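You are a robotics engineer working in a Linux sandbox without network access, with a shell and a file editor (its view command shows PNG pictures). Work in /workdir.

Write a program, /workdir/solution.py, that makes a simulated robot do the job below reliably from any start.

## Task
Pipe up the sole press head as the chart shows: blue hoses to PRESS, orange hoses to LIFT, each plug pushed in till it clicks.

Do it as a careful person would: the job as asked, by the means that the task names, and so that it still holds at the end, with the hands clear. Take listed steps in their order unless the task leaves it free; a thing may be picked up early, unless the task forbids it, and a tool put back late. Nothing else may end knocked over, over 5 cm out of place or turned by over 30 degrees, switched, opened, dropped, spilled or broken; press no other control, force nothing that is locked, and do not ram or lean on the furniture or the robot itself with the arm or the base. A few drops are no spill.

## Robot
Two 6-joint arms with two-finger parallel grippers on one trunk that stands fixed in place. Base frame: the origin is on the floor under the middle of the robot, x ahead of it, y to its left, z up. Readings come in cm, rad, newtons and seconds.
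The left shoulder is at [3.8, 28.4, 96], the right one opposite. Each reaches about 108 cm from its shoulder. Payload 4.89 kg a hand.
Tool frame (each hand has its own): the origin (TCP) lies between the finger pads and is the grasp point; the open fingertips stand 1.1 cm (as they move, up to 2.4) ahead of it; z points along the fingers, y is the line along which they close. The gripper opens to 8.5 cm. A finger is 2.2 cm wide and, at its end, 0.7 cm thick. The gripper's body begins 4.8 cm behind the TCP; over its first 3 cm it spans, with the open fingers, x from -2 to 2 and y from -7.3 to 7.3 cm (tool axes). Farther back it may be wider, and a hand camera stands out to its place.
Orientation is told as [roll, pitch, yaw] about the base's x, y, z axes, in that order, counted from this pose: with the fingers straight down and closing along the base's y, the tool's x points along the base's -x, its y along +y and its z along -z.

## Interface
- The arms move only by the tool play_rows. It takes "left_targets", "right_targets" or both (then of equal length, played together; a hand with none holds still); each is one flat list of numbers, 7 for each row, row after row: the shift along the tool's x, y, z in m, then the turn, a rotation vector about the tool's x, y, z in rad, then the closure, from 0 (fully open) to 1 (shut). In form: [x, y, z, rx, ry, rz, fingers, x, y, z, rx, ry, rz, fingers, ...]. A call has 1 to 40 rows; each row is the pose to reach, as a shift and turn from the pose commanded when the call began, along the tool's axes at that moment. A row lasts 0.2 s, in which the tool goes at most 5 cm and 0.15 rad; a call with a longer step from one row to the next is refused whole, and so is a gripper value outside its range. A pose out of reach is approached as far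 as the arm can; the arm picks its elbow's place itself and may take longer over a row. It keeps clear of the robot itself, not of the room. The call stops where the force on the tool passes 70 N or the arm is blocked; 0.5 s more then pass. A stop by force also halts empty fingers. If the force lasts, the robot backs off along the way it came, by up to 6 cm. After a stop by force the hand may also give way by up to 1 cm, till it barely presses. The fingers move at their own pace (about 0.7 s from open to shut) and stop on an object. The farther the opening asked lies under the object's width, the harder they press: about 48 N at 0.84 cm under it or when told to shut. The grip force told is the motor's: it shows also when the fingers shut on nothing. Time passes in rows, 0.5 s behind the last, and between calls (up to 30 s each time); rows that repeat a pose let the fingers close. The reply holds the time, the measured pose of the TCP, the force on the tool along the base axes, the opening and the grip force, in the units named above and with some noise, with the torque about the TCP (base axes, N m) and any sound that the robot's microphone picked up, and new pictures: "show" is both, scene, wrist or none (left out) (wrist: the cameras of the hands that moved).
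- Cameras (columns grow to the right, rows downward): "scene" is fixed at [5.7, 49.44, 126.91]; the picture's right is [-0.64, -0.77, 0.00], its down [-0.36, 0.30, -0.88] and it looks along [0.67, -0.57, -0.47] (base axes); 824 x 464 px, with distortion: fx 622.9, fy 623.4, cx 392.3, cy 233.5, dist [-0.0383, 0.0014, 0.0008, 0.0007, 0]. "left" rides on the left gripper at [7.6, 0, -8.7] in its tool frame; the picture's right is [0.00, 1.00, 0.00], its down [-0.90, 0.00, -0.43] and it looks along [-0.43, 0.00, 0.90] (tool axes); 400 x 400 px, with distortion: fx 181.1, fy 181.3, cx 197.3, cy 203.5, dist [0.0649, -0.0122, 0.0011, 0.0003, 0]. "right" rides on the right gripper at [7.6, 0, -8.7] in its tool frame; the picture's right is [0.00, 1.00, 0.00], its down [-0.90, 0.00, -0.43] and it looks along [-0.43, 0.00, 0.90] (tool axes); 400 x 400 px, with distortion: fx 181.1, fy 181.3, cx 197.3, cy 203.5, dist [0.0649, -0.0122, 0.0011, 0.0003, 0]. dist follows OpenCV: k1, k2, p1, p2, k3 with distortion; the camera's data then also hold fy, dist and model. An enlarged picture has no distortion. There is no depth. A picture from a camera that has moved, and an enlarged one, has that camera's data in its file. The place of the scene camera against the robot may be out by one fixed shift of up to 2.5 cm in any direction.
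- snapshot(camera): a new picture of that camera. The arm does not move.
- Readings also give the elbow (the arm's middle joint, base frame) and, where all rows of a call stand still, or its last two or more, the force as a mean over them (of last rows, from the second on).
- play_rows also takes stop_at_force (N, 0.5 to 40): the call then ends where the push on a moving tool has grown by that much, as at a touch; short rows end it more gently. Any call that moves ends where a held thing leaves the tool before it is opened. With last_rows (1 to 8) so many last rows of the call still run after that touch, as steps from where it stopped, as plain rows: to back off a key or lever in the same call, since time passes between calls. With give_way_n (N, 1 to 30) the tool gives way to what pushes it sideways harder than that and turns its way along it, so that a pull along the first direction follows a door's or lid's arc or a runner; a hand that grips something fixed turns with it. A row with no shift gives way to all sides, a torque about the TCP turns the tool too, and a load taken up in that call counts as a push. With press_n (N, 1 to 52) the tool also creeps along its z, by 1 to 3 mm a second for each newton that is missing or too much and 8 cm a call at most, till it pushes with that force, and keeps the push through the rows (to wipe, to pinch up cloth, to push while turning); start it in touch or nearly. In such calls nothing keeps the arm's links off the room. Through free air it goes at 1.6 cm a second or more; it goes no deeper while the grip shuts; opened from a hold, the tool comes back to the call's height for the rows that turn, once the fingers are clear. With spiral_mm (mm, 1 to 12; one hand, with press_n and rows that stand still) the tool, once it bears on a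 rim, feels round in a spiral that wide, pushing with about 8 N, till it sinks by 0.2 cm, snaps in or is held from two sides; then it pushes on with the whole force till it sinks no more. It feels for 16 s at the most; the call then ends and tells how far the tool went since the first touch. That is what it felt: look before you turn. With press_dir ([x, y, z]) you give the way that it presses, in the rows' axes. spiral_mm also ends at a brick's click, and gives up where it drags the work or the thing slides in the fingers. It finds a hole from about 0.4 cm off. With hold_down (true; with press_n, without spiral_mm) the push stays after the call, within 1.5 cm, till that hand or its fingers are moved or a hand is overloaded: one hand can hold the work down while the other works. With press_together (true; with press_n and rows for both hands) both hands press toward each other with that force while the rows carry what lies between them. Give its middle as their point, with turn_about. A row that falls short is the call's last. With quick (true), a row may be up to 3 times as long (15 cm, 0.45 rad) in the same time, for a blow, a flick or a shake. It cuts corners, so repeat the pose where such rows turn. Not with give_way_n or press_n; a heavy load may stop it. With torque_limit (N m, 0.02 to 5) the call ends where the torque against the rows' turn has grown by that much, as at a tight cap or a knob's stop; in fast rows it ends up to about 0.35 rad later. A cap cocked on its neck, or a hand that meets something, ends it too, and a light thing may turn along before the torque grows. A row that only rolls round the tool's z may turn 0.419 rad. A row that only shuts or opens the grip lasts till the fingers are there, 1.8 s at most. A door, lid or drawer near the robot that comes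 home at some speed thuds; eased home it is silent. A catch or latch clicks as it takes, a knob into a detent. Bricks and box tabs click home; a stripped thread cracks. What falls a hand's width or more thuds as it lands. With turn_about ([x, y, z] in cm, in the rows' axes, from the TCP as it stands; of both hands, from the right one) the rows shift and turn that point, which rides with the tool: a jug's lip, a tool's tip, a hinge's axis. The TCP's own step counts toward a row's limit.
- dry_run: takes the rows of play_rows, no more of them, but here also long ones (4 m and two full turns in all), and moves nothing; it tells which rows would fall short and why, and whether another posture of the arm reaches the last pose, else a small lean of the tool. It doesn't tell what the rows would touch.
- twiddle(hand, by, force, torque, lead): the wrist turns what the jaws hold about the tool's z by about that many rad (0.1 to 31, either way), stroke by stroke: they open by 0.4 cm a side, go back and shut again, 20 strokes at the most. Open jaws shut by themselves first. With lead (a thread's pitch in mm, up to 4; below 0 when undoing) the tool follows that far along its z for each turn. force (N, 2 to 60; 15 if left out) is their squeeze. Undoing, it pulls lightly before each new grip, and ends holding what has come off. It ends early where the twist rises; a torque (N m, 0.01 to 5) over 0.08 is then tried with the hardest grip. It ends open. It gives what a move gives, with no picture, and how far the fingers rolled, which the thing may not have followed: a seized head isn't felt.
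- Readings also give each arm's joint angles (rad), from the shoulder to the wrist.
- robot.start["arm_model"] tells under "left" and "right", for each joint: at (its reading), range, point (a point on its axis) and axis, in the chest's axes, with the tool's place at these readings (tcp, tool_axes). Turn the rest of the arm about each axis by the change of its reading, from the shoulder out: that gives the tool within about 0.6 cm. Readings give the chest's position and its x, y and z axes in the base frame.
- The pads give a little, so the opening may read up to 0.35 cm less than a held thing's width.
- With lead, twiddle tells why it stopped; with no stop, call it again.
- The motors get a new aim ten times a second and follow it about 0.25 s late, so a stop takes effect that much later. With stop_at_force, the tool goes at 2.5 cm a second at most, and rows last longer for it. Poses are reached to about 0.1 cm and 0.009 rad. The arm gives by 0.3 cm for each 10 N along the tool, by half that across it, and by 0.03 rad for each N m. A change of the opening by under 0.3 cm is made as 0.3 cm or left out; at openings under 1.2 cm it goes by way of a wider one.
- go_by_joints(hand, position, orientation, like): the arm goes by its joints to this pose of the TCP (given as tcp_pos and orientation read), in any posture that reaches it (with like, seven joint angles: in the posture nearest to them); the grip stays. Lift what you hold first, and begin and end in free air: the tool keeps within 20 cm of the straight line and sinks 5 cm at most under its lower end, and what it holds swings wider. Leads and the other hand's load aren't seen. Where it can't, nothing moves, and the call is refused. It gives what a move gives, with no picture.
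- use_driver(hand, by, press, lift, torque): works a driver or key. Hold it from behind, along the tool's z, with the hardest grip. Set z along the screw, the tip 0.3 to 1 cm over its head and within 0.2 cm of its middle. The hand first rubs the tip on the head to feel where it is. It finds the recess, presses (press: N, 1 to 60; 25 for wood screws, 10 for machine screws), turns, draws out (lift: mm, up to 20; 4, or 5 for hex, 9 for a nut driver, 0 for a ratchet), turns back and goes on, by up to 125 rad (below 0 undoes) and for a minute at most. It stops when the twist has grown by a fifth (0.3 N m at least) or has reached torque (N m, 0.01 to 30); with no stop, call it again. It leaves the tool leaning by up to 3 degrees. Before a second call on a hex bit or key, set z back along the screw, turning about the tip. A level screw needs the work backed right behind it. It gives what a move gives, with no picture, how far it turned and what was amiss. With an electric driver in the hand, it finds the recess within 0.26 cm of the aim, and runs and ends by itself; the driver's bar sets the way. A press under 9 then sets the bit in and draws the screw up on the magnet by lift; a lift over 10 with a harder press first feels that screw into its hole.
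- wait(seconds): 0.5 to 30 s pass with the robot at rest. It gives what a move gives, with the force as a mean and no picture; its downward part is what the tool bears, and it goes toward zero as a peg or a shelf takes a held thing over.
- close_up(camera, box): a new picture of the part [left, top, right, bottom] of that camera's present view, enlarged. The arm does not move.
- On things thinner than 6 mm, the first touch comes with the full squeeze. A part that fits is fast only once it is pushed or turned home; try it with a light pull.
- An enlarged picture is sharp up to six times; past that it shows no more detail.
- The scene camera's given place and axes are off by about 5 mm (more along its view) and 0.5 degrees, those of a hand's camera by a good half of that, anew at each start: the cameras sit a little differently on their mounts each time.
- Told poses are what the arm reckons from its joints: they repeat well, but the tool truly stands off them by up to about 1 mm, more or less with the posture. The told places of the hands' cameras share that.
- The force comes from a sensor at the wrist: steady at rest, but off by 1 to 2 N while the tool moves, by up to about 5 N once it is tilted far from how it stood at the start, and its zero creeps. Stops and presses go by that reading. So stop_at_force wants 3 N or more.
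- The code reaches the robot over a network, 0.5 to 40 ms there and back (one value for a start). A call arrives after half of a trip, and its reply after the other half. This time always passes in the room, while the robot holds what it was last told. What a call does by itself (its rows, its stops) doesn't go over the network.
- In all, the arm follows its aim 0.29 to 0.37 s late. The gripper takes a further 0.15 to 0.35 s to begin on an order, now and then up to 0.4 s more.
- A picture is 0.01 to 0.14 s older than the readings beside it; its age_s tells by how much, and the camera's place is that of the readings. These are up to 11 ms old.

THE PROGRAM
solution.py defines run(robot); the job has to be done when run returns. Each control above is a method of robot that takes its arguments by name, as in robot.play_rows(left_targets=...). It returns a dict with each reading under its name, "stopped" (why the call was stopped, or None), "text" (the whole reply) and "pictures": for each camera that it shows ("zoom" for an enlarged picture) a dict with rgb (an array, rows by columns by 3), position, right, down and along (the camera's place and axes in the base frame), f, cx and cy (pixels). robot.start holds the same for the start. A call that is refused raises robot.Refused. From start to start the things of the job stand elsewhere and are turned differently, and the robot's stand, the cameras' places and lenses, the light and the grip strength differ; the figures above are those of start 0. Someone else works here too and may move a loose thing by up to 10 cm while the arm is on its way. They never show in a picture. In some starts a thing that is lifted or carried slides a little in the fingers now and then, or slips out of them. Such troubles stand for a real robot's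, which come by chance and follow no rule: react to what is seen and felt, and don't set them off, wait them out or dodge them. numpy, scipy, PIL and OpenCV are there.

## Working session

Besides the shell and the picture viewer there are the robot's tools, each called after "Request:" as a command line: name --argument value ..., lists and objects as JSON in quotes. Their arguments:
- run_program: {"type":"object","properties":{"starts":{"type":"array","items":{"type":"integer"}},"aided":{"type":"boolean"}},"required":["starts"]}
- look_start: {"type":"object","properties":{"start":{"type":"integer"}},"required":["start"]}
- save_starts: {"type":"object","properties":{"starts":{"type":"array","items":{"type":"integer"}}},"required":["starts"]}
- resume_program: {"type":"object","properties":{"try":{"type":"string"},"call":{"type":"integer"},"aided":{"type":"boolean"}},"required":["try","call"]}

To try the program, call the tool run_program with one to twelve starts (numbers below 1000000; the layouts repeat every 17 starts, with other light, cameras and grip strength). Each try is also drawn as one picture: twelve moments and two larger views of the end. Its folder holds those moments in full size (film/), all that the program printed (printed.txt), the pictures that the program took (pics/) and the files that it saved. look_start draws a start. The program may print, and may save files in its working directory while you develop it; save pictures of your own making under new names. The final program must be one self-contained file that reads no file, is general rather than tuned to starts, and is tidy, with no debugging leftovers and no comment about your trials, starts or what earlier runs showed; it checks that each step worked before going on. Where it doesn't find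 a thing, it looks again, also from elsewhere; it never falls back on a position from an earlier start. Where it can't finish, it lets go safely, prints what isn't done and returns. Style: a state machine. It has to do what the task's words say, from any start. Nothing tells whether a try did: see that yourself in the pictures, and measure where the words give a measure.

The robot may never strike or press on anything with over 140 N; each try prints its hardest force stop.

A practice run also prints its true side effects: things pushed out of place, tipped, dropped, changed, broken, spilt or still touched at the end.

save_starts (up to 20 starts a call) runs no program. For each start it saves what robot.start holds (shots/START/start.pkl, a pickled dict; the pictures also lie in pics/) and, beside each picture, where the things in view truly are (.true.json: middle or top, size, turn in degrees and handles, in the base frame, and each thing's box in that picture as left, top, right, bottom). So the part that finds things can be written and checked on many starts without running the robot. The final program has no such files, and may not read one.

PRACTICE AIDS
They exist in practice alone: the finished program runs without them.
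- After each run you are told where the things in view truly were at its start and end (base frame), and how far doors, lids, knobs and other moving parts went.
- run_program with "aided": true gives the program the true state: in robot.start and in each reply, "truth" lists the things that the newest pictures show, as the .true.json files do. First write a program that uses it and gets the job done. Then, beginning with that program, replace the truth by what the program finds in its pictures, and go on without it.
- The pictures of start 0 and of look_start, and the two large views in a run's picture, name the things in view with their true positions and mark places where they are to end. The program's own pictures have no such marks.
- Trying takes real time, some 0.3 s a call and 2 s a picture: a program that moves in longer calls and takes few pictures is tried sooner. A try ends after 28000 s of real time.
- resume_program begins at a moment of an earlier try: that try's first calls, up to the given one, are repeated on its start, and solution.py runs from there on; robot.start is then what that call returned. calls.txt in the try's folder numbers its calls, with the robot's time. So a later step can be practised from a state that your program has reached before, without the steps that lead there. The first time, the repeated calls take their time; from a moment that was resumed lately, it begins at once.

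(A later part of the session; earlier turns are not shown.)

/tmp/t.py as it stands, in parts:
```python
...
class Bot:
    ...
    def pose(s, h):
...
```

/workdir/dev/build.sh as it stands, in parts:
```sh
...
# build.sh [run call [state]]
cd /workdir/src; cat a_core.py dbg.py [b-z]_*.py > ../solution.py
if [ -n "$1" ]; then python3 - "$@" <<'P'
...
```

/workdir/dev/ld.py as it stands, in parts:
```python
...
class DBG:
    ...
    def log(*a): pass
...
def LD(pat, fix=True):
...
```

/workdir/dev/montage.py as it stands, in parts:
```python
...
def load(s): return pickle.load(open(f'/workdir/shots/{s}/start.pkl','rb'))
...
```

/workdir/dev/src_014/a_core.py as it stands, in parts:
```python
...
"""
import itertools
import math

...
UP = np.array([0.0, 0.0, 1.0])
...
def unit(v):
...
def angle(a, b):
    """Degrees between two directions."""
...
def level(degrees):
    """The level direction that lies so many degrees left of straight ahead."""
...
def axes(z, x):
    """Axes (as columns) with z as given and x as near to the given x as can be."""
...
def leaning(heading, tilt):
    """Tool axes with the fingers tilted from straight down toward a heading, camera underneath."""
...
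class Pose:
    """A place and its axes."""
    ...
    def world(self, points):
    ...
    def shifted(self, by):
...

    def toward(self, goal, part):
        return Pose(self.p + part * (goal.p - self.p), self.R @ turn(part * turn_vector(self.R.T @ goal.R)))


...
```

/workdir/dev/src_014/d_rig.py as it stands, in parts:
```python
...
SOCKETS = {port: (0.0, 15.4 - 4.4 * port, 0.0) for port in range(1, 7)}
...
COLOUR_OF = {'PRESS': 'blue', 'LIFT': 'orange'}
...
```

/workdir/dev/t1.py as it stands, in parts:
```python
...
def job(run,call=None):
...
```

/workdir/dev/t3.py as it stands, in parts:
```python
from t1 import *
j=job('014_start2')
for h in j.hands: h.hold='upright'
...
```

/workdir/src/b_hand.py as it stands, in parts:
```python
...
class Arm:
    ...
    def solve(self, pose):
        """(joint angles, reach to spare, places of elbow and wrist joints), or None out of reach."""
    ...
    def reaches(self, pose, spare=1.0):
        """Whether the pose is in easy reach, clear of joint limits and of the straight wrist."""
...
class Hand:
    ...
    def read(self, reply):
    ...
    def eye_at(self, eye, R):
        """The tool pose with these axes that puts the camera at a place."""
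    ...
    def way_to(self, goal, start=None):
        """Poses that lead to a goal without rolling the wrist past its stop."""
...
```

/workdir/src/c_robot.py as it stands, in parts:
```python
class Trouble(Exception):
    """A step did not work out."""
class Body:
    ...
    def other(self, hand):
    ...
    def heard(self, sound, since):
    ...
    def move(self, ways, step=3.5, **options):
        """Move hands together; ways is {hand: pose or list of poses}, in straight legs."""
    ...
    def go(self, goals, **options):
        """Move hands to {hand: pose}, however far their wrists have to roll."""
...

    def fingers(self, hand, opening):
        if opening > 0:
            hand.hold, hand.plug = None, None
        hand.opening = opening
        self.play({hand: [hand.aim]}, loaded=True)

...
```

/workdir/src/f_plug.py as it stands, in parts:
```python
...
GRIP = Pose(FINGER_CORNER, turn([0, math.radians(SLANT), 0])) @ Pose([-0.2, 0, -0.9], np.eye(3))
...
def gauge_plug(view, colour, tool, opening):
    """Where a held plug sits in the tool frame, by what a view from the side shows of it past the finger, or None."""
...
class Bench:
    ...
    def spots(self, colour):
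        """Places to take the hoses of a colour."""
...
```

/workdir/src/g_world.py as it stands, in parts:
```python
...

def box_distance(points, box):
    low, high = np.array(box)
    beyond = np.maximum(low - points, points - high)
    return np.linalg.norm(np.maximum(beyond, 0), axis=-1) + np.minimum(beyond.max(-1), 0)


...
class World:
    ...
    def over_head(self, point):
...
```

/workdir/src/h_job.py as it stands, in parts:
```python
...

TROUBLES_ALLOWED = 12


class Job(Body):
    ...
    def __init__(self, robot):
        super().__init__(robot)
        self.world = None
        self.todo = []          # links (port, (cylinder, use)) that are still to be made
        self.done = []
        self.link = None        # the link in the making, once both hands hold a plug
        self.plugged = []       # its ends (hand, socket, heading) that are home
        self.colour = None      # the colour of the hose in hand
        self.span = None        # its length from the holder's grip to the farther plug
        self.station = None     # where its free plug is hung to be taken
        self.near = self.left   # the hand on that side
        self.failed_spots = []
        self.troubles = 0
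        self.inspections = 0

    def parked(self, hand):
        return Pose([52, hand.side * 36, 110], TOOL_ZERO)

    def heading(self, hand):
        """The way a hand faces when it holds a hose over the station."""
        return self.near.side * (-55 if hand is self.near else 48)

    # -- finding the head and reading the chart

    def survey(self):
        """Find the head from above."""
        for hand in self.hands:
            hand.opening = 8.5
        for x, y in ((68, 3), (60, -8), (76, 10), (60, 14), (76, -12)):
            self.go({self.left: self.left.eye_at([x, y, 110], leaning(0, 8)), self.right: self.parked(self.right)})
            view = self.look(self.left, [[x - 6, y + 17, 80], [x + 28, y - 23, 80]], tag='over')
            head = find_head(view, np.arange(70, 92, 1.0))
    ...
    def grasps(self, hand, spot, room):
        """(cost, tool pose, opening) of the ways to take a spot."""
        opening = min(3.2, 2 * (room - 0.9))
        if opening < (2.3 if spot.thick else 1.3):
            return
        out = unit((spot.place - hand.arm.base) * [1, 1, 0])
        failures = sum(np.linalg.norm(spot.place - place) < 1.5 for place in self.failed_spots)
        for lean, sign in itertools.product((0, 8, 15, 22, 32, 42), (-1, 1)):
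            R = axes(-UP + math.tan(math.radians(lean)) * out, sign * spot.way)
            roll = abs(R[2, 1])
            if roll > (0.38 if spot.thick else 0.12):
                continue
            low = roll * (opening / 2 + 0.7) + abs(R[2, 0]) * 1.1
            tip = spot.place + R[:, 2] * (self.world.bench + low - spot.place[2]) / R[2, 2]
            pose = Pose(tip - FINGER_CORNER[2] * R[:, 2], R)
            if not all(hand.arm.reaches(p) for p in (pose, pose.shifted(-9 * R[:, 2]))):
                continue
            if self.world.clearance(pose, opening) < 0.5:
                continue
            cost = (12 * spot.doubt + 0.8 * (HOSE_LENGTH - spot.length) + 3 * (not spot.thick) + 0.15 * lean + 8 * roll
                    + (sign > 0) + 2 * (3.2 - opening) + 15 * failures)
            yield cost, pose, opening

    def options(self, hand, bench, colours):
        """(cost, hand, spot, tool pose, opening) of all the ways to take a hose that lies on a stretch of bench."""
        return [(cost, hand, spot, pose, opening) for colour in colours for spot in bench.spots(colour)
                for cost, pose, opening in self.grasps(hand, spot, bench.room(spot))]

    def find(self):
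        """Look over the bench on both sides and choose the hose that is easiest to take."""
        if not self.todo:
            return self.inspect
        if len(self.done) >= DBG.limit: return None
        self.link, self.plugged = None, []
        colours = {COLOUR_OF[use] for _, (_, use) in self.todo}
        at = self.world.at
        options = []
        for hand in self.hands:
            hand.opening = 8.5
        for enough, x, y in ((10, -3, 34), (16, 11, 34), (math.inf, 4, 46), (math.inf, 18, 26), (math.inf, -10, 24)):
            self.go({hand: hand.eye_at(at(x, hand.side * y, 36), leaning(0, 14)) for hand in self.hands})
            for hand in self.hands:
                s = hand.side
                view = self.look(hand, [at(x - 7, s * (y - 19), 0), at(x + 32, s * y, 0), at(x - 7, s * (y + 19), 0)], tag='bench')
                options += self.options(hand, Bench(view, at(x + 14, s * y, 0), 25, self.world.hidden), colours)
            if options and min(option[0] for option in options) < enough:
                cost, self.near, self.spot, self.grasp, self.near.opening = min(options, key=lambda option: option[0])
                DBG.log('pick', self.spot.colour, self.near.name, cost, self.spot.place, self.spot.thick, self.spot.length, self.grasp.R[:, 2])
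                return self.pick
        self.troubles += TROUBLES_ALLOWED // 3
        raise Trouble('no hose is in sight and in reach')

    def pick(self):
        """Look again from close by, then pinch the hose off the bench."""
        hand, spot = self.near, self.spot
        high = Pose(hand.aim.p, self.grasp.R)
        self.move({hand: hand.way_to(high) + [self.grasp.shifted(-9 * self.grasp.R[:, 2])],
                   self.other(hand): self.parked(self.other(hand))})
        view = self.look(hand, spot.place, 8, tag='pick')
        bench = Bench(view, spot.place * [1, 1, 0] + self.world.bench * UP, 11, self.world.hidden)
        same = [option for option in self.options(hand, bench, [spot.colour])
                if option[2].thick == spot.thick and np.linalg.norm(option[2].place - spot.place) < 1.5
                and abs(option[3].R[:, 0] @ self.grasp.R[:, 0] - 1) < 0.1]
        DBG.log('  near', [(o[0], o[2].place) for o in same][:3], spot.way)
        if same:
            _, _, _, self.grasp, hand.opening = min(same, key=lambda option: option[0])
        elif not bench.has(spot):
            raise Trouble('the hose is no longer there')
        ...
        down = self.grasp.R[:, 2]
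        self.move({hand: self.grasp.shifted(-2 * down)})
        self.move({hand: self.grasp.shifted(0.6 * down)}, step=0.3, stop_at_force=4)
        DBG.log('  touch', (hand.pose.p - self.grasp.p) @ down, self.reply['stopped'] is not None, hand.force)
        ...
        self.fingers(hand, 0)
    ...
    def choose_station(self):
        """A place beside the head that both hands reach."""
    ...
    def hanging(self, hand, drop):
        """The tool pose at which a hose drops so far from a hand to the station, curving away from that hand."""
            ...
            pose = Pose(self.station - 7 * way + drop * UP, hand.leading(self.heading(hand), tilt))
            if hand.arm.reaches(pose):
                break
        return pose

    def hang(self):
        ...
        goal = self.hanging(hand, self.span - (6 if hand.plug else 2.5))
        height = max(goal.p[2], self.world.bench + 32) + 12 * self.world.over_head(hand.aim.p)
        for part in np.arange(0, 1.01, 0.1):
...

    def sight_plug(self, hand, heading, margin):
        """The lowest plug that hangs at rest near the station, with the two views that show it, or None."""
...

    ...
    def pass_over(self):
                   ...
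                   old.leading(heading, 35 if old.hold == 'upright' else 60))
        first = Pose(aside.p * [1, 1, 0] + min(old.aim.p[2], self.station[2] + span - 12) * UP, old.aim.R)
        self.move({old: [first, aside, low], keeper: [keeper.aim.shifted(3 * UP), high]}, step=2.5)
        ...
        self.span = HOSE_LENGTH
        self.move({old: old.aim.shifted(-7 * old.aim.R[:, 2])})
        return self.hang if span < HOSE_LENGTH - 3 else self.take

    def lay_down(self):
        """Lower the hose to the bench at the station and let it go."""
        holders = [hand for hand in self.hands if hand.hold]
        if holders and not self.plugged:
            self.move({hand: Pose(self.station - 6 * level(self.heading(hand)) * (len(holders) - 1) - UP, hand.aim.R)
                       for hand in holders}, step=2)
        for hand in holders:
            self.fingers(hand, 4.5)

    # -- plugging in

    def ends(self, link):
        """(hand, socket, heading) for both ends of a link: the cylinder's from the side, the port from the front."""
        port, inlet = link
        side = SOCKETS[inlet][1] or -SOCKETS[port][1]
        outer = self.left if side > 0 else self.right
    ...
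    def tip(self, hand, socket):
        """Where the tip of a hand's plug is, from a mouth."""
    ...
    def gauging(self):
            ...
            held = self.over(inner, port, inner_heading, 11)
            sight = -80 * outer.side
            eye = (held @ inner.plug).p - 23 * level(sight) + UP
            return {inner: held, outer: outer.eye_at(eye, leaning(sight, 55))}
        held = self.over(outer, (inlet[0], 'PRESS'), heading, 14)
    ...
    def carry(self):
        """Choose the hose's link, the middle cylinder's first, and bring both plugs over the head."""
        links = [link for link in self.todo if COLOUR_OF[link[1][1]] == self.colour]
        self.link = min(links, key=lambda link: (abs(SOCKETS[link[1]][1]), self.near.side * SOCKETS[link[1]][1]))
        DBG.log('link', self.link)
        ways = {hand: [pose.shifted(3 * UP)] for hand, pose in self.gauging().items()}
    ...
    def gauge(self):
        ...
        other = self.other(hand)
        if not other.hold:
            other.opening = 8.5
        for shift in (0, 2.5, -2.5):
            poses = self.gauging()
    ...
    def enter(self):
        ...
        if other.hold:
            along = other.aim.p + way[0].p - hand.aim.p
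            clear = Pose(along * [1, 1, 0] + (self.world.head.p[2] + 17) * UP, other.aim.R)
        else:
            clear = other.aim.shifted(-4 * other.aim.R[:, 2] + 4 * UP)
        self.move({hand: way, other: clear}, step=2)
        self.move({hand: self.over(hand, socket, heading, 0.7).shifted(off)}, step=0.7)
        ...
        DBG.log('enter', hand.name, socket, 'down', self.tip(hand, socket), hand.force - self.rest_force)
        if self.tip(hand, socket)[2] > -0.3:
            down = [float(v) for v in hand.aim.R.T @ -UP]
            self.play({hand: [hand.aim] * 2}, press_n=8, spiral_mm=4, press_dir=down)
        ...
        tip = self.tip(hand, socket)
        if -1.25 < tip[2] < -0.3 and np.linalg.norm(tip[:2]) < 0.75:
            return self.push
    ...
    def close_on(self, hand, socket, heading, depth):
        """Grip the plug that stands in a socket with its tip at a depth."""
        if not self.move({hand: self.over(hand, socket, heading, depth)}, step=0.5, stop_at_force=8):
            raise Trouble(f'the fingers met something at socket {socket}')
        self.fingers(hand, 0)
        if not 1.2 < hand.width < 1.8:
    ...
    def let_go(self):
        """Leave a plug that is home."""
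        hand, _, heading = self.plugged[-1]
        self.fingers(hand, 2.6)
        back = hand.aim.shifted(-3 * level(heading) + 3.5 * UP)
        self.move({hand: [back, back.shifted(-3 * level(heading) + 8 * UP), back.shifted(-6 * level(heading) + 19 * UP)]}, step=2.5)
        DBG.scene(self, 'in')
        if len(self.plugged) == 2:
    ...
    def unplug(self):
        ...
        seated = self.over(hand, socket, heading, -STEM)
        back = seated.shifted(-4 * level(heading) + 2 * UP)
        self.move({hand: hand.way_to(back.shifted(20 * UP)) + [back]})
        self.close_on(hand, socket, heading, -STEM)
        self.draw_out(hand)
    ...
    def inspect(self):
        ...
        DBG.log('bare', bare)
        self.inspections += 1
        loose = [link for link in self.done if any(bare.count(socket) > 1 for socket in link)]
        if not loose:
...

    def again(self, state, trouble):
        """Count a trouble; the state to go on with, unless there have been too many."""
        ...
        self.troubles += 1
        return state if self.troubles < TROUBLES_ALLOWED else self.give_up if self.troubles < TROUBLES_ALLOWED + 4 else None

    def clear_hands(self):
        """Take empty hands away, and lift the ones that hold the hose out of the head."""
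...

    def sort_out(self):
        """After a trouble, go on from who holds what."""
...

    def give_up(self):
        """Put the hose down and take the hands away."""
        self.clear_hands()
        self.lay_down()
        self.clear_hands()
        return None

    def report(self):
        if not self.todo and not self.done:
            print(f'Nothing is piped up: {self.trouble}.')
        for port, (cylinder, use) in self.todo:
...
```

```bash
cd /workdir/dev; sed -n 136,150p ../runs/015_start9/log.txt | cut -c1-200; python3 mont.py m 3 1 ../runs/015_start9/d/07[3-7]*.jpg ../runs/015_start9/d/072*.jpg; grep -n "t 37[0-9]\|t 38[0-9]\| 37[0-9]\.\| 38[0-9]\." ../runs/015_start9/calls.txt | head -20
```

```text
 666 #73   push [0.01 0.06 -0.80] [-2.50 0.90 8.80] 1.61 9
 667 #73   push [-0.02 0.07 -0.83] [-1.50 1.20 14.60] 1.61 9
 669 #73   push [0.01 0.08 -1.01] [-2.30 1.50 20.10] 1.61 9
 670 #73   heard snap t 369.80
 670 #73   push [0.02 0.07 -1.36] [-2.80 1.50 21.10] 1.61 9
 673 #73 == let_go call 229 t 370.80
 680 #74 == gauge call 232 t 374.80
 688 #75   gauge right 1.56 ([0.19 0.07] -1.50) score 2.70 true ([0.27 -0.02 0.14] 0 0.14)
 688 #75 == enter call 234 t 377.50
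 697 #75   heard pop t 380.40
 702 #76   gauge right 1.56 None score None true ([0.16 -0.00 0.11] 1 1.50)
 707 #76 enter right 5 down [0.01 -0.03 -0.45] [1.30 0.30 -0.50]
 707 #76 == push call 238 t 383.70
 709 #76   push [0.01 -0.03 -0.45] [1.30 0.40 7.50] 1.56 9
 711 #76   push [0.04 0.01 -0.80] [0.30 -0.10 10.00] 1.51 9
229:229 370.8 s play_rows
230:230 372.0 s play_rows
231:231 374.8 s play_rows
232:232 374.9 s snapshot
233:233 377.5 s play_rows
234:234 377.5 s close_up
235:235 380.4 s play_rows
236:236 381.4 s play_rows
237:237 381.4 s close_up
238:238 383.7 s play_rows
239:239 384.6 s play_rows
240:240 385.4 s play_rows
241:241 386.2 s play_rows
242:242 387.0 s play_rows
243:243 387.9 s play_rows
244:244 388.7 s play_rows
```

View /workdir/view/m.png

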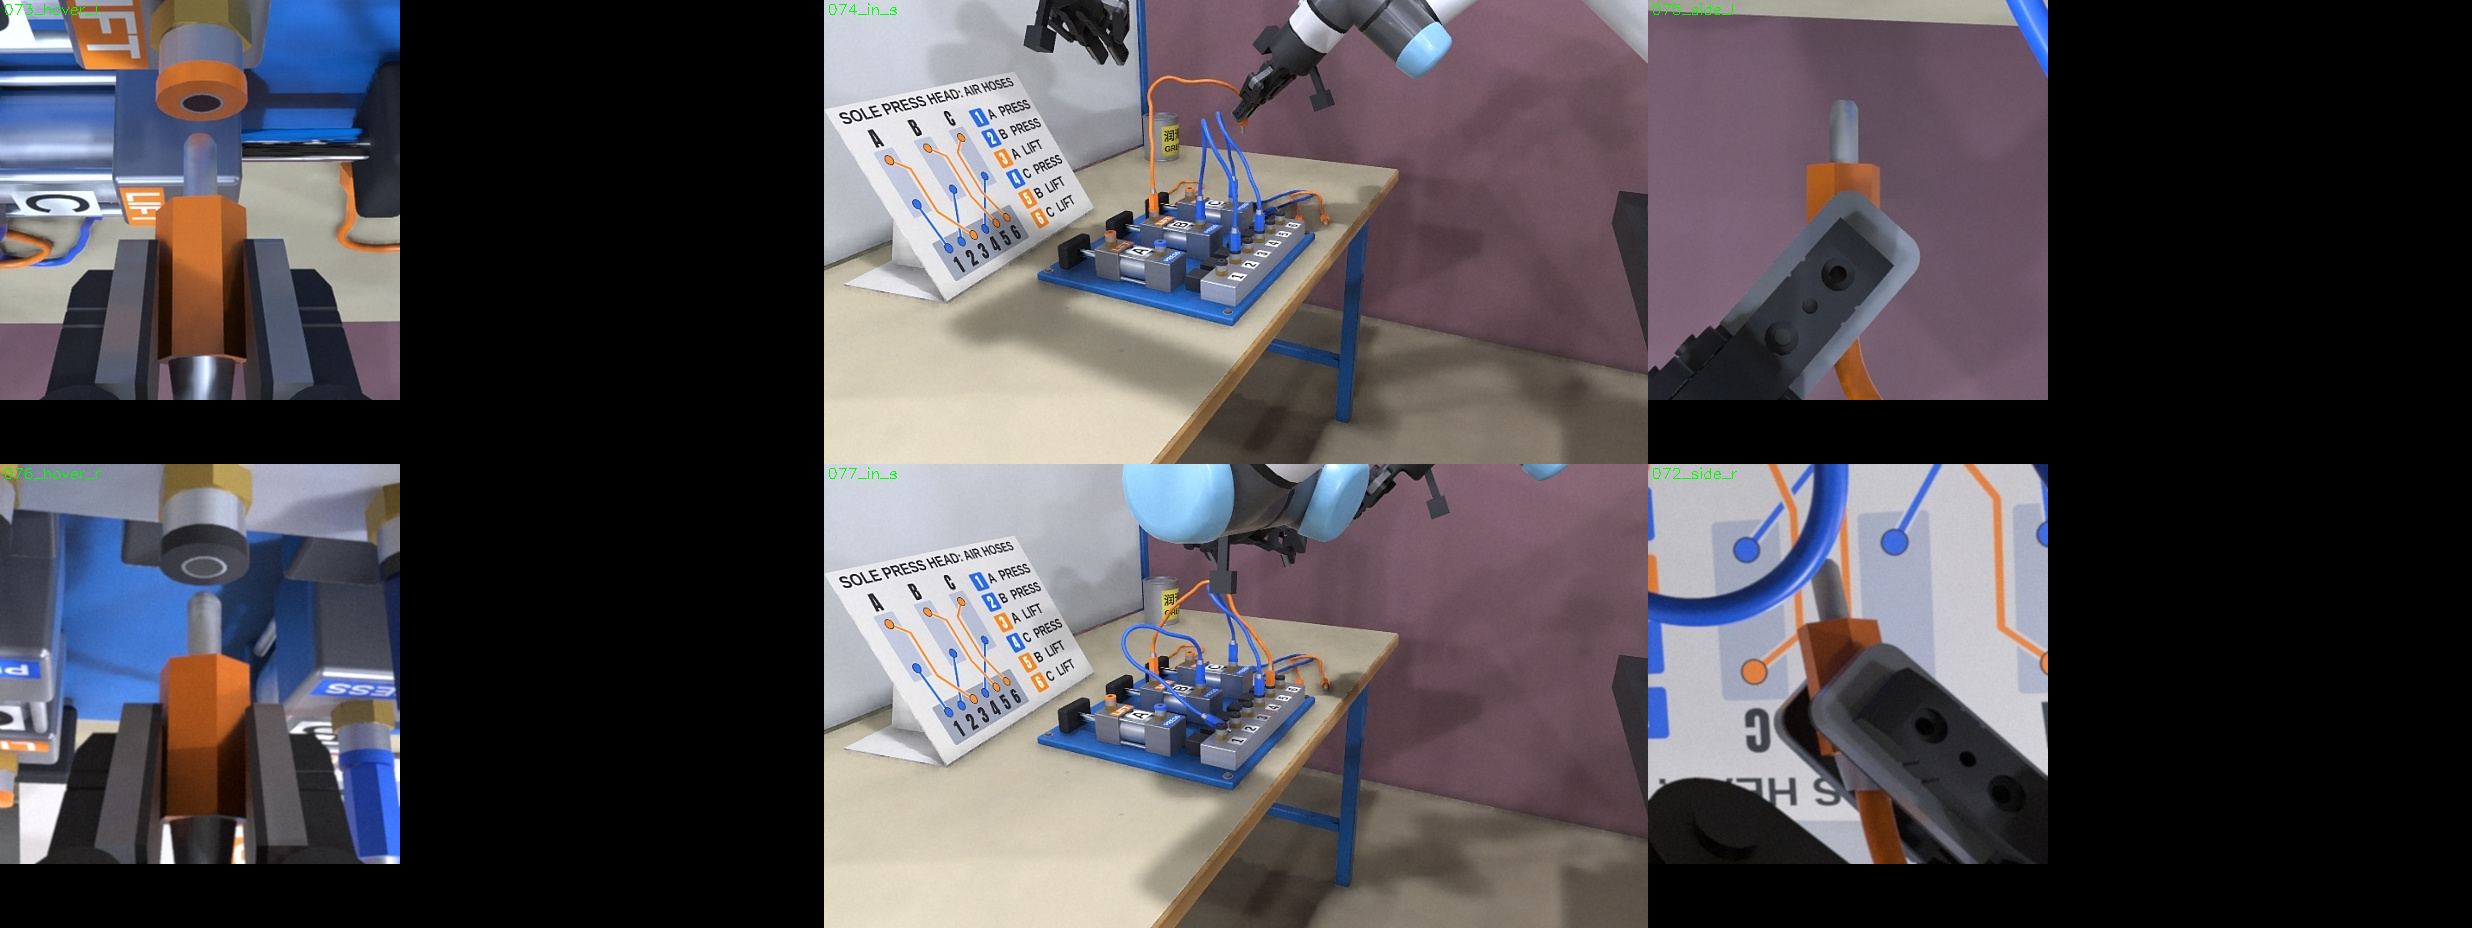

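```bash
cd /workdir/dev; cat > t8.py <<'P'
from t1 import *
j=job('015_start9'); j.near=j.right; j.station=j.choose_station(); print(j.station)
j.left.hold='upright'; p=j.hanging(j.left,27); print(p.p, angle(p.R[:,2],-UP), j.left.arm.solve(p)[:2])
for z in (105.6,106.35,107,107.7): print(z, j.left.arm.solve(Pose([68.9,-26.2,z],p.R))[:2])
P
python3 t8.py; for s in 2 9; do grep -B14 -A6 "does not keep" ../runs/015_start$s/log.txt | cut -c1-200; done; grep -h "candidate" ../runs/015_start*/log.txt | awk '{print $(NF-1), $NF}' | sort -n | tr '\n' ';'; echo; grep -h " pre " ../runs/015_start*/log.txt | cut -c12-120 | awk '{print $8,$9,$11,$13}' | sort -n | tr '\n' ';'; python3 mont.py m 5 1 ../runs/015_start2/d/03[4-8]_*.jpg ../runs/015_start9/d/03[5-9]_*.jpg
```

```text
[ 71.49 -32.98  82.1 ]
[ 69.1  -26.41 109.1 ] 25.000000000000004 (array([ 0.66,  0.92,  0.  ,  0.52,  1.87,  1.5 , -0.16]), np.float64(2.7655303250890597))
105.6 (array([ 0.66,  0.9 ,  0.  ,  0.66,  1.98,  1.5 , -0.16]), np.float64(4.337189323209159))
106.35 (array([ 0.66,  0.9 ,  0.  ,  0.63,  1.96,  1.5 , -0.16]), np.float64(4.068771558983798))
107 (array([ 0.66,  0.9 ,  0.  ,  0.62,  1.94,  1.5 , -0.16]), np.float64(3.8310480744913633))
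107.7 (array([ 0.66,  0.9 ,  0.  ,  0.59,  1.92,  1.5 , -0.16]), np.float64(3.569799447474182))
 198 #30   push [0.07 -0.01 -1.38] [-2.10 1.90 24.80] 1.41 9
 199 #30 == let_go call 89 t 139.30
 206 #31 == find call 93 t 146.20
 212 #33 pick orange right 0.00 [88.81 -24.68 74.74] True 33.00 [0.00 0.00 -1.00]
 212 #33 == pick call 96 t 149.30
 218 #34   near ((12.00 [88.60 -25.49 74.74])) [-0.21 -0.98 0.00]
 221 #34   touch 0.04 True [-0.40 0.40 1.40]
 223 #34   width 1.60 [0.18 -0.04 0.51]
 227 #34 == hang call 103 t 166.40
 245 #34 == take call 105 t 174.40
 274 #36   candidate [-0.93 2.32 0.35] [-0.11 0.03 -0.99] 6.02 0.19
 283 #37   pre [0.03 -0.28 -0.22] [-0.10 0.02 -0.99] 4.50 0.39 tilt 36.89 aside 0.34
 287 #38   pre [0.04 -0.28 -0.23] [-0.10 0.02 -0.99] 4.52 0.38 tilt 36.89 aside 0.34
 291 #39   pre [0.04 -0.28 -0.23] [-0.10 0.02 -0.99] 4.55 0.38 tilt 36.89 aside 0.34
 294 #39 TROUBLE the hanging plug does not keep still 0 ((left None False 4.51) (right flat False 1.57)) 196.40
 295 #40 == sort_out call 118 t 196.40
 304 #40 == hang call 120 t 202.70
 306 #40 == take call 121 t 204.00
 323 #42   candidate [-0.49 1.10 -0.39] [-0.07 -0.04 -1.00] 7.32 0.01
 329 #43   pre [-0.01 -0.00 0.00] [-0.07 -0.04 -1.00] 7.26 0.02 tilt 41.39 aside 0.06
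 338 #45   gauge left 1.41 None score None true None
 186 #30   push [0.04 -0.03 -1.40] [-3.60 -1.00 22.60] 1.56 9
 187 #30 == let_go call 88 t 134.30
 194 #31 == find call 92 t 141.90
 199 #33 pick blue left 6.60 [65.66 27.58 74.40] False 28.50 [0.00 -0.00 -1.00]
 199 #33 == pick call 95 t 144.90
 203 #34   near ((18.60 [65.48 27.92 74.40]) (20.69 [65.48 27.92 74.40])) [-0.39 0.92 0.00]
 206 #34   touch 0.11 True [0.80 0.40 0.90]
 209 #34   width 0.43 [0.61 0.16 0.29]
 213 #34 == hang call 102 t 159.30
 230 #34 == take call 104 t 167.10
 259 #36   candidate [-0.45 0.07 0.33] [0.01 0.07 -1.00] 5.79 0.00
 272 #37   pre [-0.09 0.28 -0.17] [-0.03 0.08 -1.00] 5.34 0.49 tilt 45.09 aside 0.13
 279 #38   pre [0.03 0.29 -0.23] [-0.00 0.07 -1.00] 5.79 0.33 tilt 45.09 aside 0.13
 284 #39   pre [-0.03 0.32 -0.23] [-0.01 0.07 -1.00] 5.79 0.45 tilt 45.09 aside 0.13
 289 #39 TROUBLE the hanging plug does not keep still 0 ((left flat False 0.43) (right None False 4.51)) 190.60
 290 #40 == sort_out call 117 t 190.60
 303 #40 == hang call 119 t 196.50
 305 #40 == take call 120 t 197.70
 335 #42   candidate [-0.99 0.59 -0.04] [-0.03 0.08 -1.00] 6.40 0.00
 347 #43   pre [0.02 0.01 -0.02] [-0.03 0.08 -1.00] 6.40 0.02 tilt 44.25 aside 0.15
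 357 #45   gauge right 1.51 None score None true ([-0.01 0.05 0.12] 5 4.61)
-0.28 0.06;-0.16 0.29;0.31 0.09;1.28 0.27;2.65 0.07;5.28 0.03;5.64 0.07;5.75 0.02;5.77 0.00;5.78 0.06;5.79 0.00;5.80 0.07;5.86 0.02;6.02 0.19;6.03 0.04;6.14 0.06;6.24 0.04;6.26 0.00;6.28 0.00;6.29 0.11;6.31 0.00;6.35 0.06;6.40 0.00;6.46 0.02;6.48 0.06;6.52 0.00;6.53 0.02;6.54 0.04;6.55 0.00;6.62 0.00;6.63 0.04;6.67 0.04;6.73 0.00;6.74 0.02;6.76 0.02;6.79 0.04;6.80 0.02;6.81 0.00;6.82 0.02;6.83 0.04;6.85 0.06;6.85 0.08;6.87 0.07;6.88 0.00;6.88 0.02;6.92 0.08;6.95 0.04;7.00 0.03;7.05 0.00;7.05 0.04;7.06 0.02;7.10 0.08;7.12 0.02;7.32 0.01;7.52 0.02;
4.50 0.39 36.89 0.34;4.52 0.38 36.89 0.34;4.55 0.38 36.89 0.34;5.34 0.49 45.09 0.13;5.44 0.06 46.39 0.62;5.75 0.07 39.56 0.22;5.77 0.02 44.54 0.27;5.77 0.06 44.88 0.32;5.79 0.33 45.09 0.13;5.79 0.45 45.09 0.13;5.85 0.09 45.12 0.32;5.87 0.10 43.45 0.12;5.91 0.02 45.17 0.37;6.08 0.17 40.39 0.13;6.22 0.07 40.37 0.14;6.26 0.04 37.93 0.19;6.26 0.15 40.60 0.11;6.28 0.04 34.39 0.60;6.28 0.06 43.80 0.17;6.31 0.07 45.10 0.16;6.31 0.13 38.54 0.28;6.36 0.07 45.31 0.20;6.40 0.02 44.25 0.15;6.41 0.06 43.79 0.17;6.42 0.13 39.48 0.19;6.47 0.07 45.75 0.45;6.49 0.04 44.22 0.13;6.52 0.07 40.44 0.13;6.53 0.04 40.51 0.15;6.55 0.01 45.26 0.20;6.56 0.05 42.83 0.03;6.61 0.05 43.51 0.13;6.61 0.05 45.89 0.49;6.64 0.06 34.07 15.68;6.64 0.06 34.56 15.77;6.71 0.01 45.31 0.20;6.72 0.02 45.82 0.46;6.72 0.07 46.09 0.22;6.73 0.06 40.68 0.09;6.76 0.08 45.71 0.45;6.79 0.03 35.25 0.62;6.80 0.02 44.23 0.22;6.86 0.12 39.52 0.22;6.89 0.00 35.06 0.55;6.92 0.04 41.69 0.04;6.92 0.09 39.61 0.21;6.94 0.03 40.16 0.18;6.95 0.02 45.78 0.45;6.97 0.02 34.08 0.50;7.04 0.05 41.48 0.04;7.04 0.10 41.60 0.05;7.05 0.08 40.61 0.14;7.10 0.11 40.35 0.14;7.26 0.02 41.39 0.06;
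```

View /workdir/view/m.png

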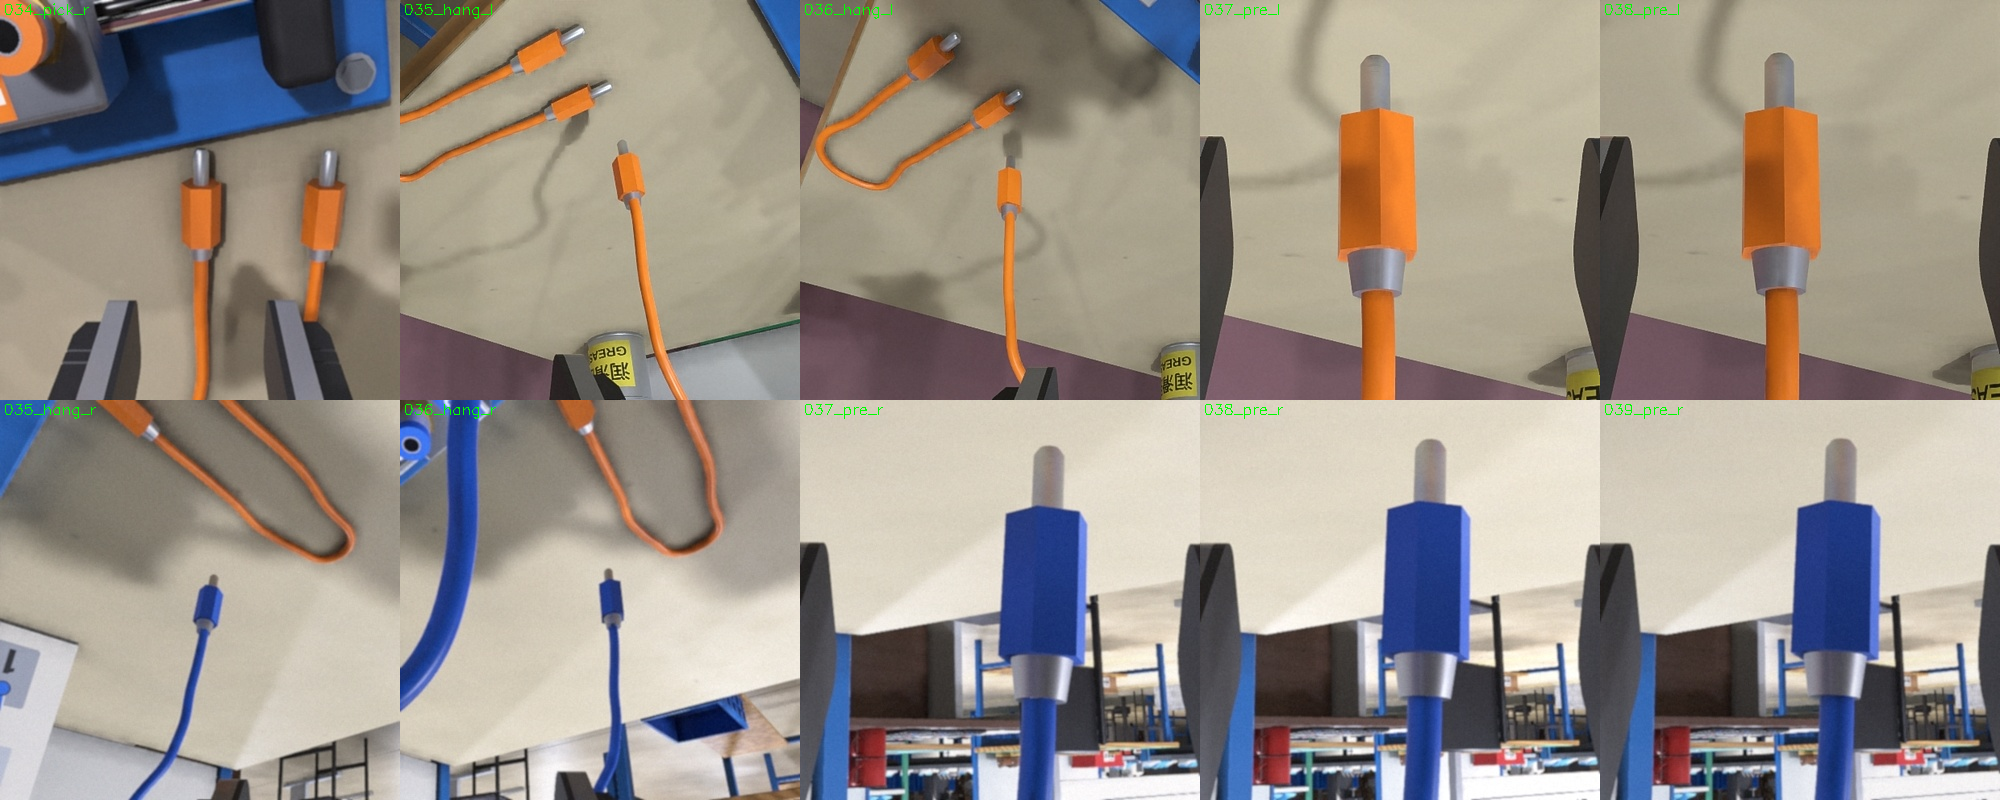

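```bash
cd /workdir/dev; cat > t8.py <<'P'
from t1 import *
for s in (0,2,5,9):
  j=job(f'015_start{s}'); last=None
  for v in LD(f'015_start{s}/d/*_pre_*'):
    o=j.left if v.hand=='right' else j.right; p=Pose(*v.d['other'])
    q=o.arm.solve(p)
    if q[1]<8: print(s,v.name,o.name,p.p,round(angle(p.R[:,2],-UP),1),q[0],round(q[1],1))
P
python3 t8.py; python3 - <<'P'
import pickle
d=pickle.load(open('/workdir/shots/0/start.pkl','rb')); print(d['arm_model']['left']['range'])
P
```

```text
0 022_pre_l right [ 74.24  21.28 109.14] 24.9 [ 0.57  0.92  0.    0.51  1.85  1.46 -0.24] 2.6
0 042_pre_l right [ 74.18  21.31 109.16] 25.0 [ 0.57  0.92  0.    0.52  1.86  1.46 -0.24] 2.7
0 063_pre_r left [ 74.18 -21.46 109.1 ] 25.1 [ 0.58  0.92  0.    0.51  1.86  1.46 -0.24] 2.7
0 083_pre_r left [ 74.2  -21.38 109.13] 25.0 [ 0.58  0.92  0.    0.51  1.86  1.46 -0.24] 2.6
0 103_pre_l right [ 74.12  21.36 109.14] 25.3 [ 0.57  0.91  0.    0.53  1.87  1.46 -0.24] 2.9
0 125_pre_r left [ 74.21 -21.53 109.17] 25.0 [ 0.58  0.93  0.    0.5   1.85  1.46 -0.23] 2.5
2 023_pre_r left [ 68.35 -26.35 108.94] 20.0 [ 0.67  0.99  0.    0.34  1.68  1.51 -0.16] 1.2
2 049_pre_r left [ 68.21 -26.31 109.06] 20.3 [ 0.67  0.98  0.    0.37  1.7   1.51 -0.15] 1.4
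2 069_pre_l right [ 74.05  16.41 109.05] 14.9 [ 0.54  0.96  0.    0.37  1.58  1.5  -0.29] 1.4
2 091_pre_l right [ 74.01  16.45 109.04] 15.1 [ 0.54  0.95  0.    0.39  1.59  1.5  -0.29] 1.5
2 111_pre_l right [ 73.94  16.44 109.01] 15.0 [ 0.54  0.95  0.    0.39  1.59  1.5  -0.29] 1.5
2 133_pre_r left [ 68.2  -26.38 109.08] 20.2 [ 0.67  0.99  0.    0.35  1.69  1.51 -0.16] 1.3
5 022_pre_l right [ 64.2   31.45 108.96] 25.1 [ 0.75  0.95  0.    0.47  1.86  1.53 -0.08] 2.2
5 043_pre_l right [ 64.16  31.44 109.02] 25.1 [ 0.75  0.95  0.    0.47  1.85  1.53 -0.08] 2.2
5 063_pre_l right [ 64.1   31.39 109.  ] 25.1 [ 0.75  0.94  0.    0.48  1.86  1.53 -0.08] 2.3
5 083_pre_r left [ 74.16 -11.42 108.95] 15.1 [ 0.49  0.8   0.    0.66  1.71  1.49 -0.33] 4.3
5 103_pre_r left [ 74.13 -11.35 109.01] 15.4 [ 0.48  0.8   0.    0.67  1.72  1.48 -0.35] 4.5
5 123_pre_r left [ 74.12 -11.41 108.96] 15.0 [ 0.48  0.8   0.    0.65  1.7   1.48 -0.35] 4.3
9 023_pre_l right [ 74.14  16.45 109.14] 15.1 [ 0.54  0.96  0.    0.37  1.58  1.49 -0.29] 1.4
9 049_pre_l right [ 74.05  16.36 109.07] 15.3 [ 0.54  0.94  0.    0.4   1.6   1.5  -0.28] 1.6
9 069_pre_l right [ 74.2   16.29 109.1 ] 15.0 [ 0.54  0.96  0.    0.37  1.58  1.49 -0.29] 1.4
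9 091_pre_r left [ 69.11 -26.37 109.08] 24.9 [ 0.66  0.92  0.    0.52  1.87  1.5  -0.16] 2.8
9 118_pre_r left [ 69.08 -26.38 109.06] 25.1 [ 0.66  0.92  0.    0.53  1.88  1.5  -0.15] 2.9
9 145_pre_r left [ 68.79 -26.   107.93] 16.5 [ 0.67  1.15  0.    0.02  1.46  1.52 -0.16] 0.0
[[-2.96706, 2.96706], [-1.65806, 1.95477], [0.0, 0.0], [0.03491, 2.86234], [-1.15192, 4.76475], [-2.96706, 2.96706], [-3.05433, 3.05433]]
```

```bash
cd /workdir; cp -r src dev/src_015; cd src && cat > /tmp/ed.py <<'P'
def sub(f,a,b,n=1):
    s=open(f).read(); assert s.count(a)>=1,(f,a)
    if n==1: assert s.count(a)==1,(f,a,s.count(a))
    open(f,'w').write(s.replace(a,b))
def between(f,a,b,new):
    s=open(f).read(); i=s.index(a); j=s.index(b,i); open(f,'w').write(s[:i]+new+s[j:])
P
python3 - <<'P'
exec(open('/tmp/ed.py').read())
f='h_job.py'
sub('a_core.py','''    def toward(self, goal, part):''','''    def back(self, distance):
        """The pose drawn back along its own z."""
        return self.shifted(-distance * self.R[:, 2])

    def at_level(self, z):
        return Pose([*self.p[:2], z], self.R)

    def toward(self, goal, part):''')
sub('c_robot.py','''    def fingers(self, hand, opening):''','''    def feel(self, hand, way, force):
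        """Move a hand slowly; where it meets a force it gives way, and that is trouble."""
        start = hand.aim
        if not self.move({hand: way}, step=0.5, stop_at_force=force):
            self.move({hand: hand.pose.shifted(unit(start.p - hand.pose.p + 0.01 * UP))}, loaded=True)
            raise Trouble('something is in the way')

    def fingers(self, hand, opening):''')
sub('g_world.py','''def box_distance(points, box):''','''def sides_of(link):
    """From which sides (1 is left) a hand can come to a link's inlet; away from the link's port first."""
    port, inlet = (SOCKETS[socket][1] for socket in link)
    return [np.sign(inlet)] if inlet else [-np.sign(port), np.sign(port)]


def in_way(link, inlet, side):
    """Whether the arch of a link stands where a hand comes to an inlet from a side."""
    arch = np.linspace(*(SOCKETS[socket] for socket in link), 9)[1:-1] - SOCKETS[inlet]
    return bool(np.any((abs(arch[:, 0]) < 5) & (side * arch[:, 1] > -1.5)))


def box_distance(points, box):''')
sub(f,"        self.inspections = 0\n","        self.repairs = 0\n        self.inspected = 0      # how many sounds had been heard at the last inspection\n")
sub(f,'''    # -- finding the head and reading the chart
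''','''    def next_link(self, colour):
        """(count, link): the link of a colour whose arch will be least often in a hand's way."""
        counts = [(sum(in_way(link, later[1], side) for later in self.todo if later != link for side in sides_of(later)), link)
                  for link in self.todo if COLOUR_OF[link[1][1]] == colour]
        return min(counts, key=lambda count: (count[0], abs(SOCKETS[count[1][1]][1])))

    # -- finding the head and reading the chart
''')
sub(f,'''        return [(cost, hand, spot, pose, opening) for colour in colours for spot in bench.spots(colour)
''','''        return [(cost + 5 * self.next_link(colour)[0], hand, spot, pose, opening)
                for colour in colours for spot in bench.spots(colour)
''')
sub(f,'''        if not self.todo:
            return self.inspect
''','''        if not self.todo or self.heard('pop', self.inspected):
            return self.inspect
''')
sub(f,"for p in (pose, pose.shifted(-9 * R[:, 2])))","for p in (pose, pose.back(9)))")
sub(f,"[self.grasp.shifted(-9 * self.grasp.R[:, 2])],","[self.grasp.back(9)],")
sub(f,"self.grasp.shifted(-2 * down)","self.grasp.back(2)")
sub(f,"self.grasp.shifted(0.6 * down)","self.grasp.back(-0.6)")
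sub(f,'''            if hand.arm.reaches(pose):
                break
        return pose
''','''            if hand.arm.reaches(pose, 2.5):
                break
        return pose
''')
between(f,"        height = max(goal.p[2], self.world.bench + 32)","    def sight_plug",'''        among_hoses = self.world.over_head(hand.aim.p)
        if among_hoses:
            self.feel(hand, hand.aim.back(max(self.world.head.p[2] + 15 - hand.aim.p[2], 1)), 12)
        height = max(goal.p[2], self.world.bench + 32) + 8 * among_hoses
        rising = (Pose(hand.aim.toward(goal, part).p, axes((1 - part) * hand.aim.R[:, 2] + part * goal.R[:, 2], hand.aim.R[:, 0]))
                  for part in np.arange(0, 1.01, 0.1))
        way = [pose for pose in (pose.at_level(height) for pose in rising) if hand.arm.reaches(pose, 2.5)][:1]
        if among_hoses and way:
            self.feel(hand, way.pop(), 12)
        over = goal.at_level(height) if hand.arm.reaches(goal.at_level(height), 2.5) else goal
        self.move({hand: [*way, *hand.way_to(over, *way), goal]}, step=2.5)
        return self.take

''')
sub(f,"first = Pose(aside.p * [1, 1, 0] + min(old.aim.p[2], self.station[2] + span - 12) * UP, old.aim.R)","first = aside.at_level(min(old.aim.p[2], self.station[2] + span - 12))")
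sub(f,"old.aim.shifted(-7 * old.aim.R[:, 2])","old.aim.back(7)")
between(f,"    def lay_down","    # -- plugging in",'''    def lay_down(self):
        """Lower the hose to the bench at the station, unless it is plugged in, and let it go."""
        holders = [hand for hand in self.hands if hand.hold]
        if holders and not self.plugged:
            lows = {hand: Pose(self.station - 6 * level(self.heading(hand)) * (len(holders) - 1) - UP, hand.aim.R)
                    for hand in holders}
            self.move({hand: [low.at_level(hand.aim.p[2]), low] for hand, low in lows.items()}, step=1.5)
        for hand in holders:
            self.fingers(hand, 4.5)

''')
sub(f,"side = SOCKETS[inlet][1] or -SOCKETS[port][1]","side = min(sides_of(link), key=lambda side: sum(in_way(made, inlet, side) for made in self.done))")
sub(f,'''            sight = -80 * outer.side
            eye = (held @ inner.plug).p - 23 * level(sight) + UP
            return {inner: held, outer: outer.eye_at(eye, leaning(sight, 55))}''','''            sight = -66 * outer.side
            eye = (held @ inner.plug).p - 24 * level(sight) + 4 * UP
            return {inner: held, outer: outer.eye_at(eye, leaning(sight, 62))}''')
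between(f,'''        """Choose the hose's link, the middle''',"        DBG.log('link'",'''        """Choose the hose's link and bring both plugs over the head."""
        _, self.link = self.next_link(self.colour)
''')
sub(f,'''        if not other.hold:
            other.opening = 8.5
''','')
sub(f,'''            along = other.aim.p + way[0].p - hand.aim.p
            clear = Pose(along * [1, 1, 0] + (self.world.head.p[2] + 17) * UP, other.aim.R)
        else:
            clear = other.aim.shifted(-4 * other.aim.R[:, 2] + 4 * UP)
''','''            clear = other.aim.shifted(way[0].p - hand.aim.p).at_level(self.world.head.p[2] + 17)
        else:
            clear = other.aim.back(6)
''')
sub(f,'''        if self.tip(hand, socket)[2] > -0.3:
''','''        touch = self.tip(hand, socket)[2]
        if touch > -0.3:
''')
sub(f,"if -1.25 < tip[2] < -0.3 and","if -1.25 < tip[2] < max(-0.3, touch - 0.18) and")
sub(f,'''        if not self.move({hand: self.over(hand, socket, heading, depth)}, step=0.5, stop_at_force=8):
            raise Trouble(f'the fingers met something at socket {socket}')
''','''        self.feel(hand, self.over(hand, socket, heading, depth), 8)
''')
sub(f,'''        hand, _, heading = self.plugged[-1]
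        self.fingers(hand, 2.6)
        back = hand.aim.shifted(-3 * level(heading) + 3.5 * UP)
        self.move({hand: [back, back.shifted(-3 * level(heading) + 8 * UP), back.shifted(-6 * level(heading) + 19 * UP)]}, step=2.5)
''','''        hand = self.plugged[-1][0]
        self.fingers(hand, 2.6)
        self.move({hand: [hand.aim.back(14), hand.aim.back(18).shifted(9 * UP)]}, step=2.5)
''')
sub(f,'''        back = seated.shifted(-4 * level(heading) + 2 * UP)
        self.move({hand: hand.way_to(back.shifted(20 * UP)) + [back]})
''','''        self.move({hand: hand.way_to(seated.back(18).shifted(9 * UP)) + [seated.back(14), seated.back(6)]})
''')
between(f,"        self.inspections += 1\n","    def again",'''        enough = 1 if self.heard('pop', self.inspected) else 2
        self.inspected = len(self.sounds)
        bare = [socket for socket in bare if bare.count(socket) >= enough]
        loose = [link for link in self.done if any(socket in bare for socket in link)]
        if not loose:
            return self.find if self.todo else None
        self.link = loose[0]
        self.done.remove(self.link)
        self.todo.append(self.link)
        self.colour = COLOUR_OF[self.link[1][1]]
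        self.plugged = [end for end in self.ends(self.link) if end[1] not in bare]
        self.repairs += 1
        if self.repairs > REPAIRS_ALLOWED:
            return None
        return self.unplug if self.plugged else self.find

''')
sub(f,"TROUBLES_ALLOWED = 12\n","TROUBLES_ALLOWED = 12   # for one hose\nREPAIRS_ALLOWED = 3\n")
sub(f,'''        return state if self.troubles < TROUBLES_ALLOWED else self.give_up if self.troubles < TROUBLES_ALLOWED + 4 else None
''','''        return state if self.troubles < TROUBLES_ALLOWED else self.give_up
''')
between(f,"    def clear_hands","    def sort_out",'''    def withdraw(self, hand):
        """Take an empty hand back along its fingers till it is over the hoses, and park it."""
        hand.opening = max(hand.opening, 2.6)
        back = hand.aim.back(np.clip(self.world.bench + 24 - hand.aim.p[2], 4, 14))
        self.move({hand: [back, back.at_level(max(back.p[2], self.world.bench + 30))]}, step=2.5)
        self.go({hand: self.parked(hand)})

    def clear_hands(self):
        """Take empty hands away, and lift the ones that hold the hose out of the head."""
        for hand in self.hands:
            hand.aim = hand.pose
        for hand in self.hands:
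            if self.world and not hand.hold and np.linalg.norm(hand.aim.p - self.parked(hand).p) > 2:
                self.withdraw(hand)
        for hand in self.hands:
            if hand.hold and self.world.over_head(hand.aim.p) and hand.aim.p[2] < self.world.head.p[2] + 14:
                self.feel(hand, hand.aim.at_level(self.world.head.p[2] + 16).shifted(-4 * hand.aim.R[:, 2] * [1, 1, 0]), 12)

''')
between(f,"    def give_up","    def report",'''    def give_up(self):
        """Put the hose down, or failing that let it go where it is, and take the hands away."""
        releases = [functools.partial(self.fingers, hand, 4.5) for hand in self.hands]
        for steps in ((self.clear_hands, self.lay_down), releases, (self.clear_hands,), (self.clear_hands,)):
            with contextlib.suppress(Trouble, self.robot.Refused):
                for step in steps:
                    step()
        return None

''')
sub('a_core.py','import itertools\n','import contextlib\nimport functools\nimport itertools\n')
P
cd ../dev; sed -i "s/014_start2/015_start2/" t3.py; cat >> t3.py <<'P'
import itertools
links=[(1,('A','PRESS')),(2,('B','PRESS')),(3,('A','LIFT')),(4,('C','PRESS')),(5,('B','LIFT')),(6,('C','LIFT'))]
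for order in ('bbbooo','obbboo','ooobbb','bobobo','booobb'):
    j.todo=list(links); j.done=[]; out=[]
    for c in order:
        n,l=j.next_link({'b':'blue','o':'orange'}[c]); out.append((l[0],n,j.ends(l)[0][0].name[0])); j.todo.remove(l); j.done.append(l)
    print(order,out)
P
sed -i "s/^bad=0/j.done=[]/" t3.py; python3 t3.py
cat > t9.py <<'P'
from t1 import *
import pickle
ok=[];no=[]
for v in LD('015_start*/d/*_side_*'):
    pass
for s in (0,2,5,9):
  for v in LD(f'015_start{s}/d/*_side_*')[::2]:
    p,R,w,true=pickle.load(open(f'/workdir/runs/015_start{s}/d/{v.name[:3]}_tool.pk','rb')); tool=Pose(p,R)
    r=[]
    for c in ('blue','orange'):
        gauge_plug(v,c,tool,w); r.append(DBG.raw)
    c=v.d['colour']; ok.append(r[c=='orange']); no.append(r[c!='orange'])
    gauge_plug(v,c,tool.shifted(tool.R@GRIP.R@[3.2,0,0]),w); no.append(DBG.raw)
print(np.sort(ok)); print(np.sort(no))
P
python3 t9.py
```

```text
grip 68.5 -5 -6 right left -3 15.000000000000018
grip 68.5 5 6 left right -3 15.000000000000018
seat 73.5 -5 -6 (5, ('B', 'LIFT')) left 10 0.2872856697906627
bbbooo [(2, 0, 'r'), (1, 0, 'l'), (4, 0, 'r'), (5, 0, 'l'), (3, 0, 'l'), (6, 0, 'r')]
obbboo [(5, 1, 'l'), (2, 0, 'l'), (1, 0, 'l'), (4, 0, 'r'), (3, 0, 'l'), (6, 0, 'r')]
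ooobbb [(5, 1, 'l'), (3, 1, 'l'), (6, 2, 'r'), (2, 0, 'l'), (1, 0, 'l'), (4, 0, 'r')]
bobobo [(2, 0, 'r'), (5, 0, 'l'), (1, 0, 'l'), (3, 0, 'l'), (4, 0, 'r'), (6, 0, 'r')]
booobb [(2, 0, 'r'), (5, 0, 'l'), (3, 0, 'l'), (6, 1, 'r'), (1, 0, 'l'), (4, 0, 'r')]
[1.81 1.82 2.14 2.17 2.19 2.35 2.36 2.39 2.49 2.53 2.65 2.66 2.71 2.72 2.73 2.78 2.85 3.   3.06 3.15 3.28 3.36 3.47 3.62 3.65 3.68]
[0.   0.   0.   0.   0.   0.   0.   0.   0.   0.   0.   0.   0.   0.01 0.01 0.03 0.04 0.07 0.08 0.13 0.15 0.22 0.23 0.26 0.32 0.34 0.44 0.5  0.59 0.61 0.62 0.62 0.66 0.66 0.66 0.71 0.78 0.83 0.84
 0.99 1.14 1.17 1.17 1.18 1.2  1.22 1.23 1.23 1.24 1.3  1.3  2.48]
```

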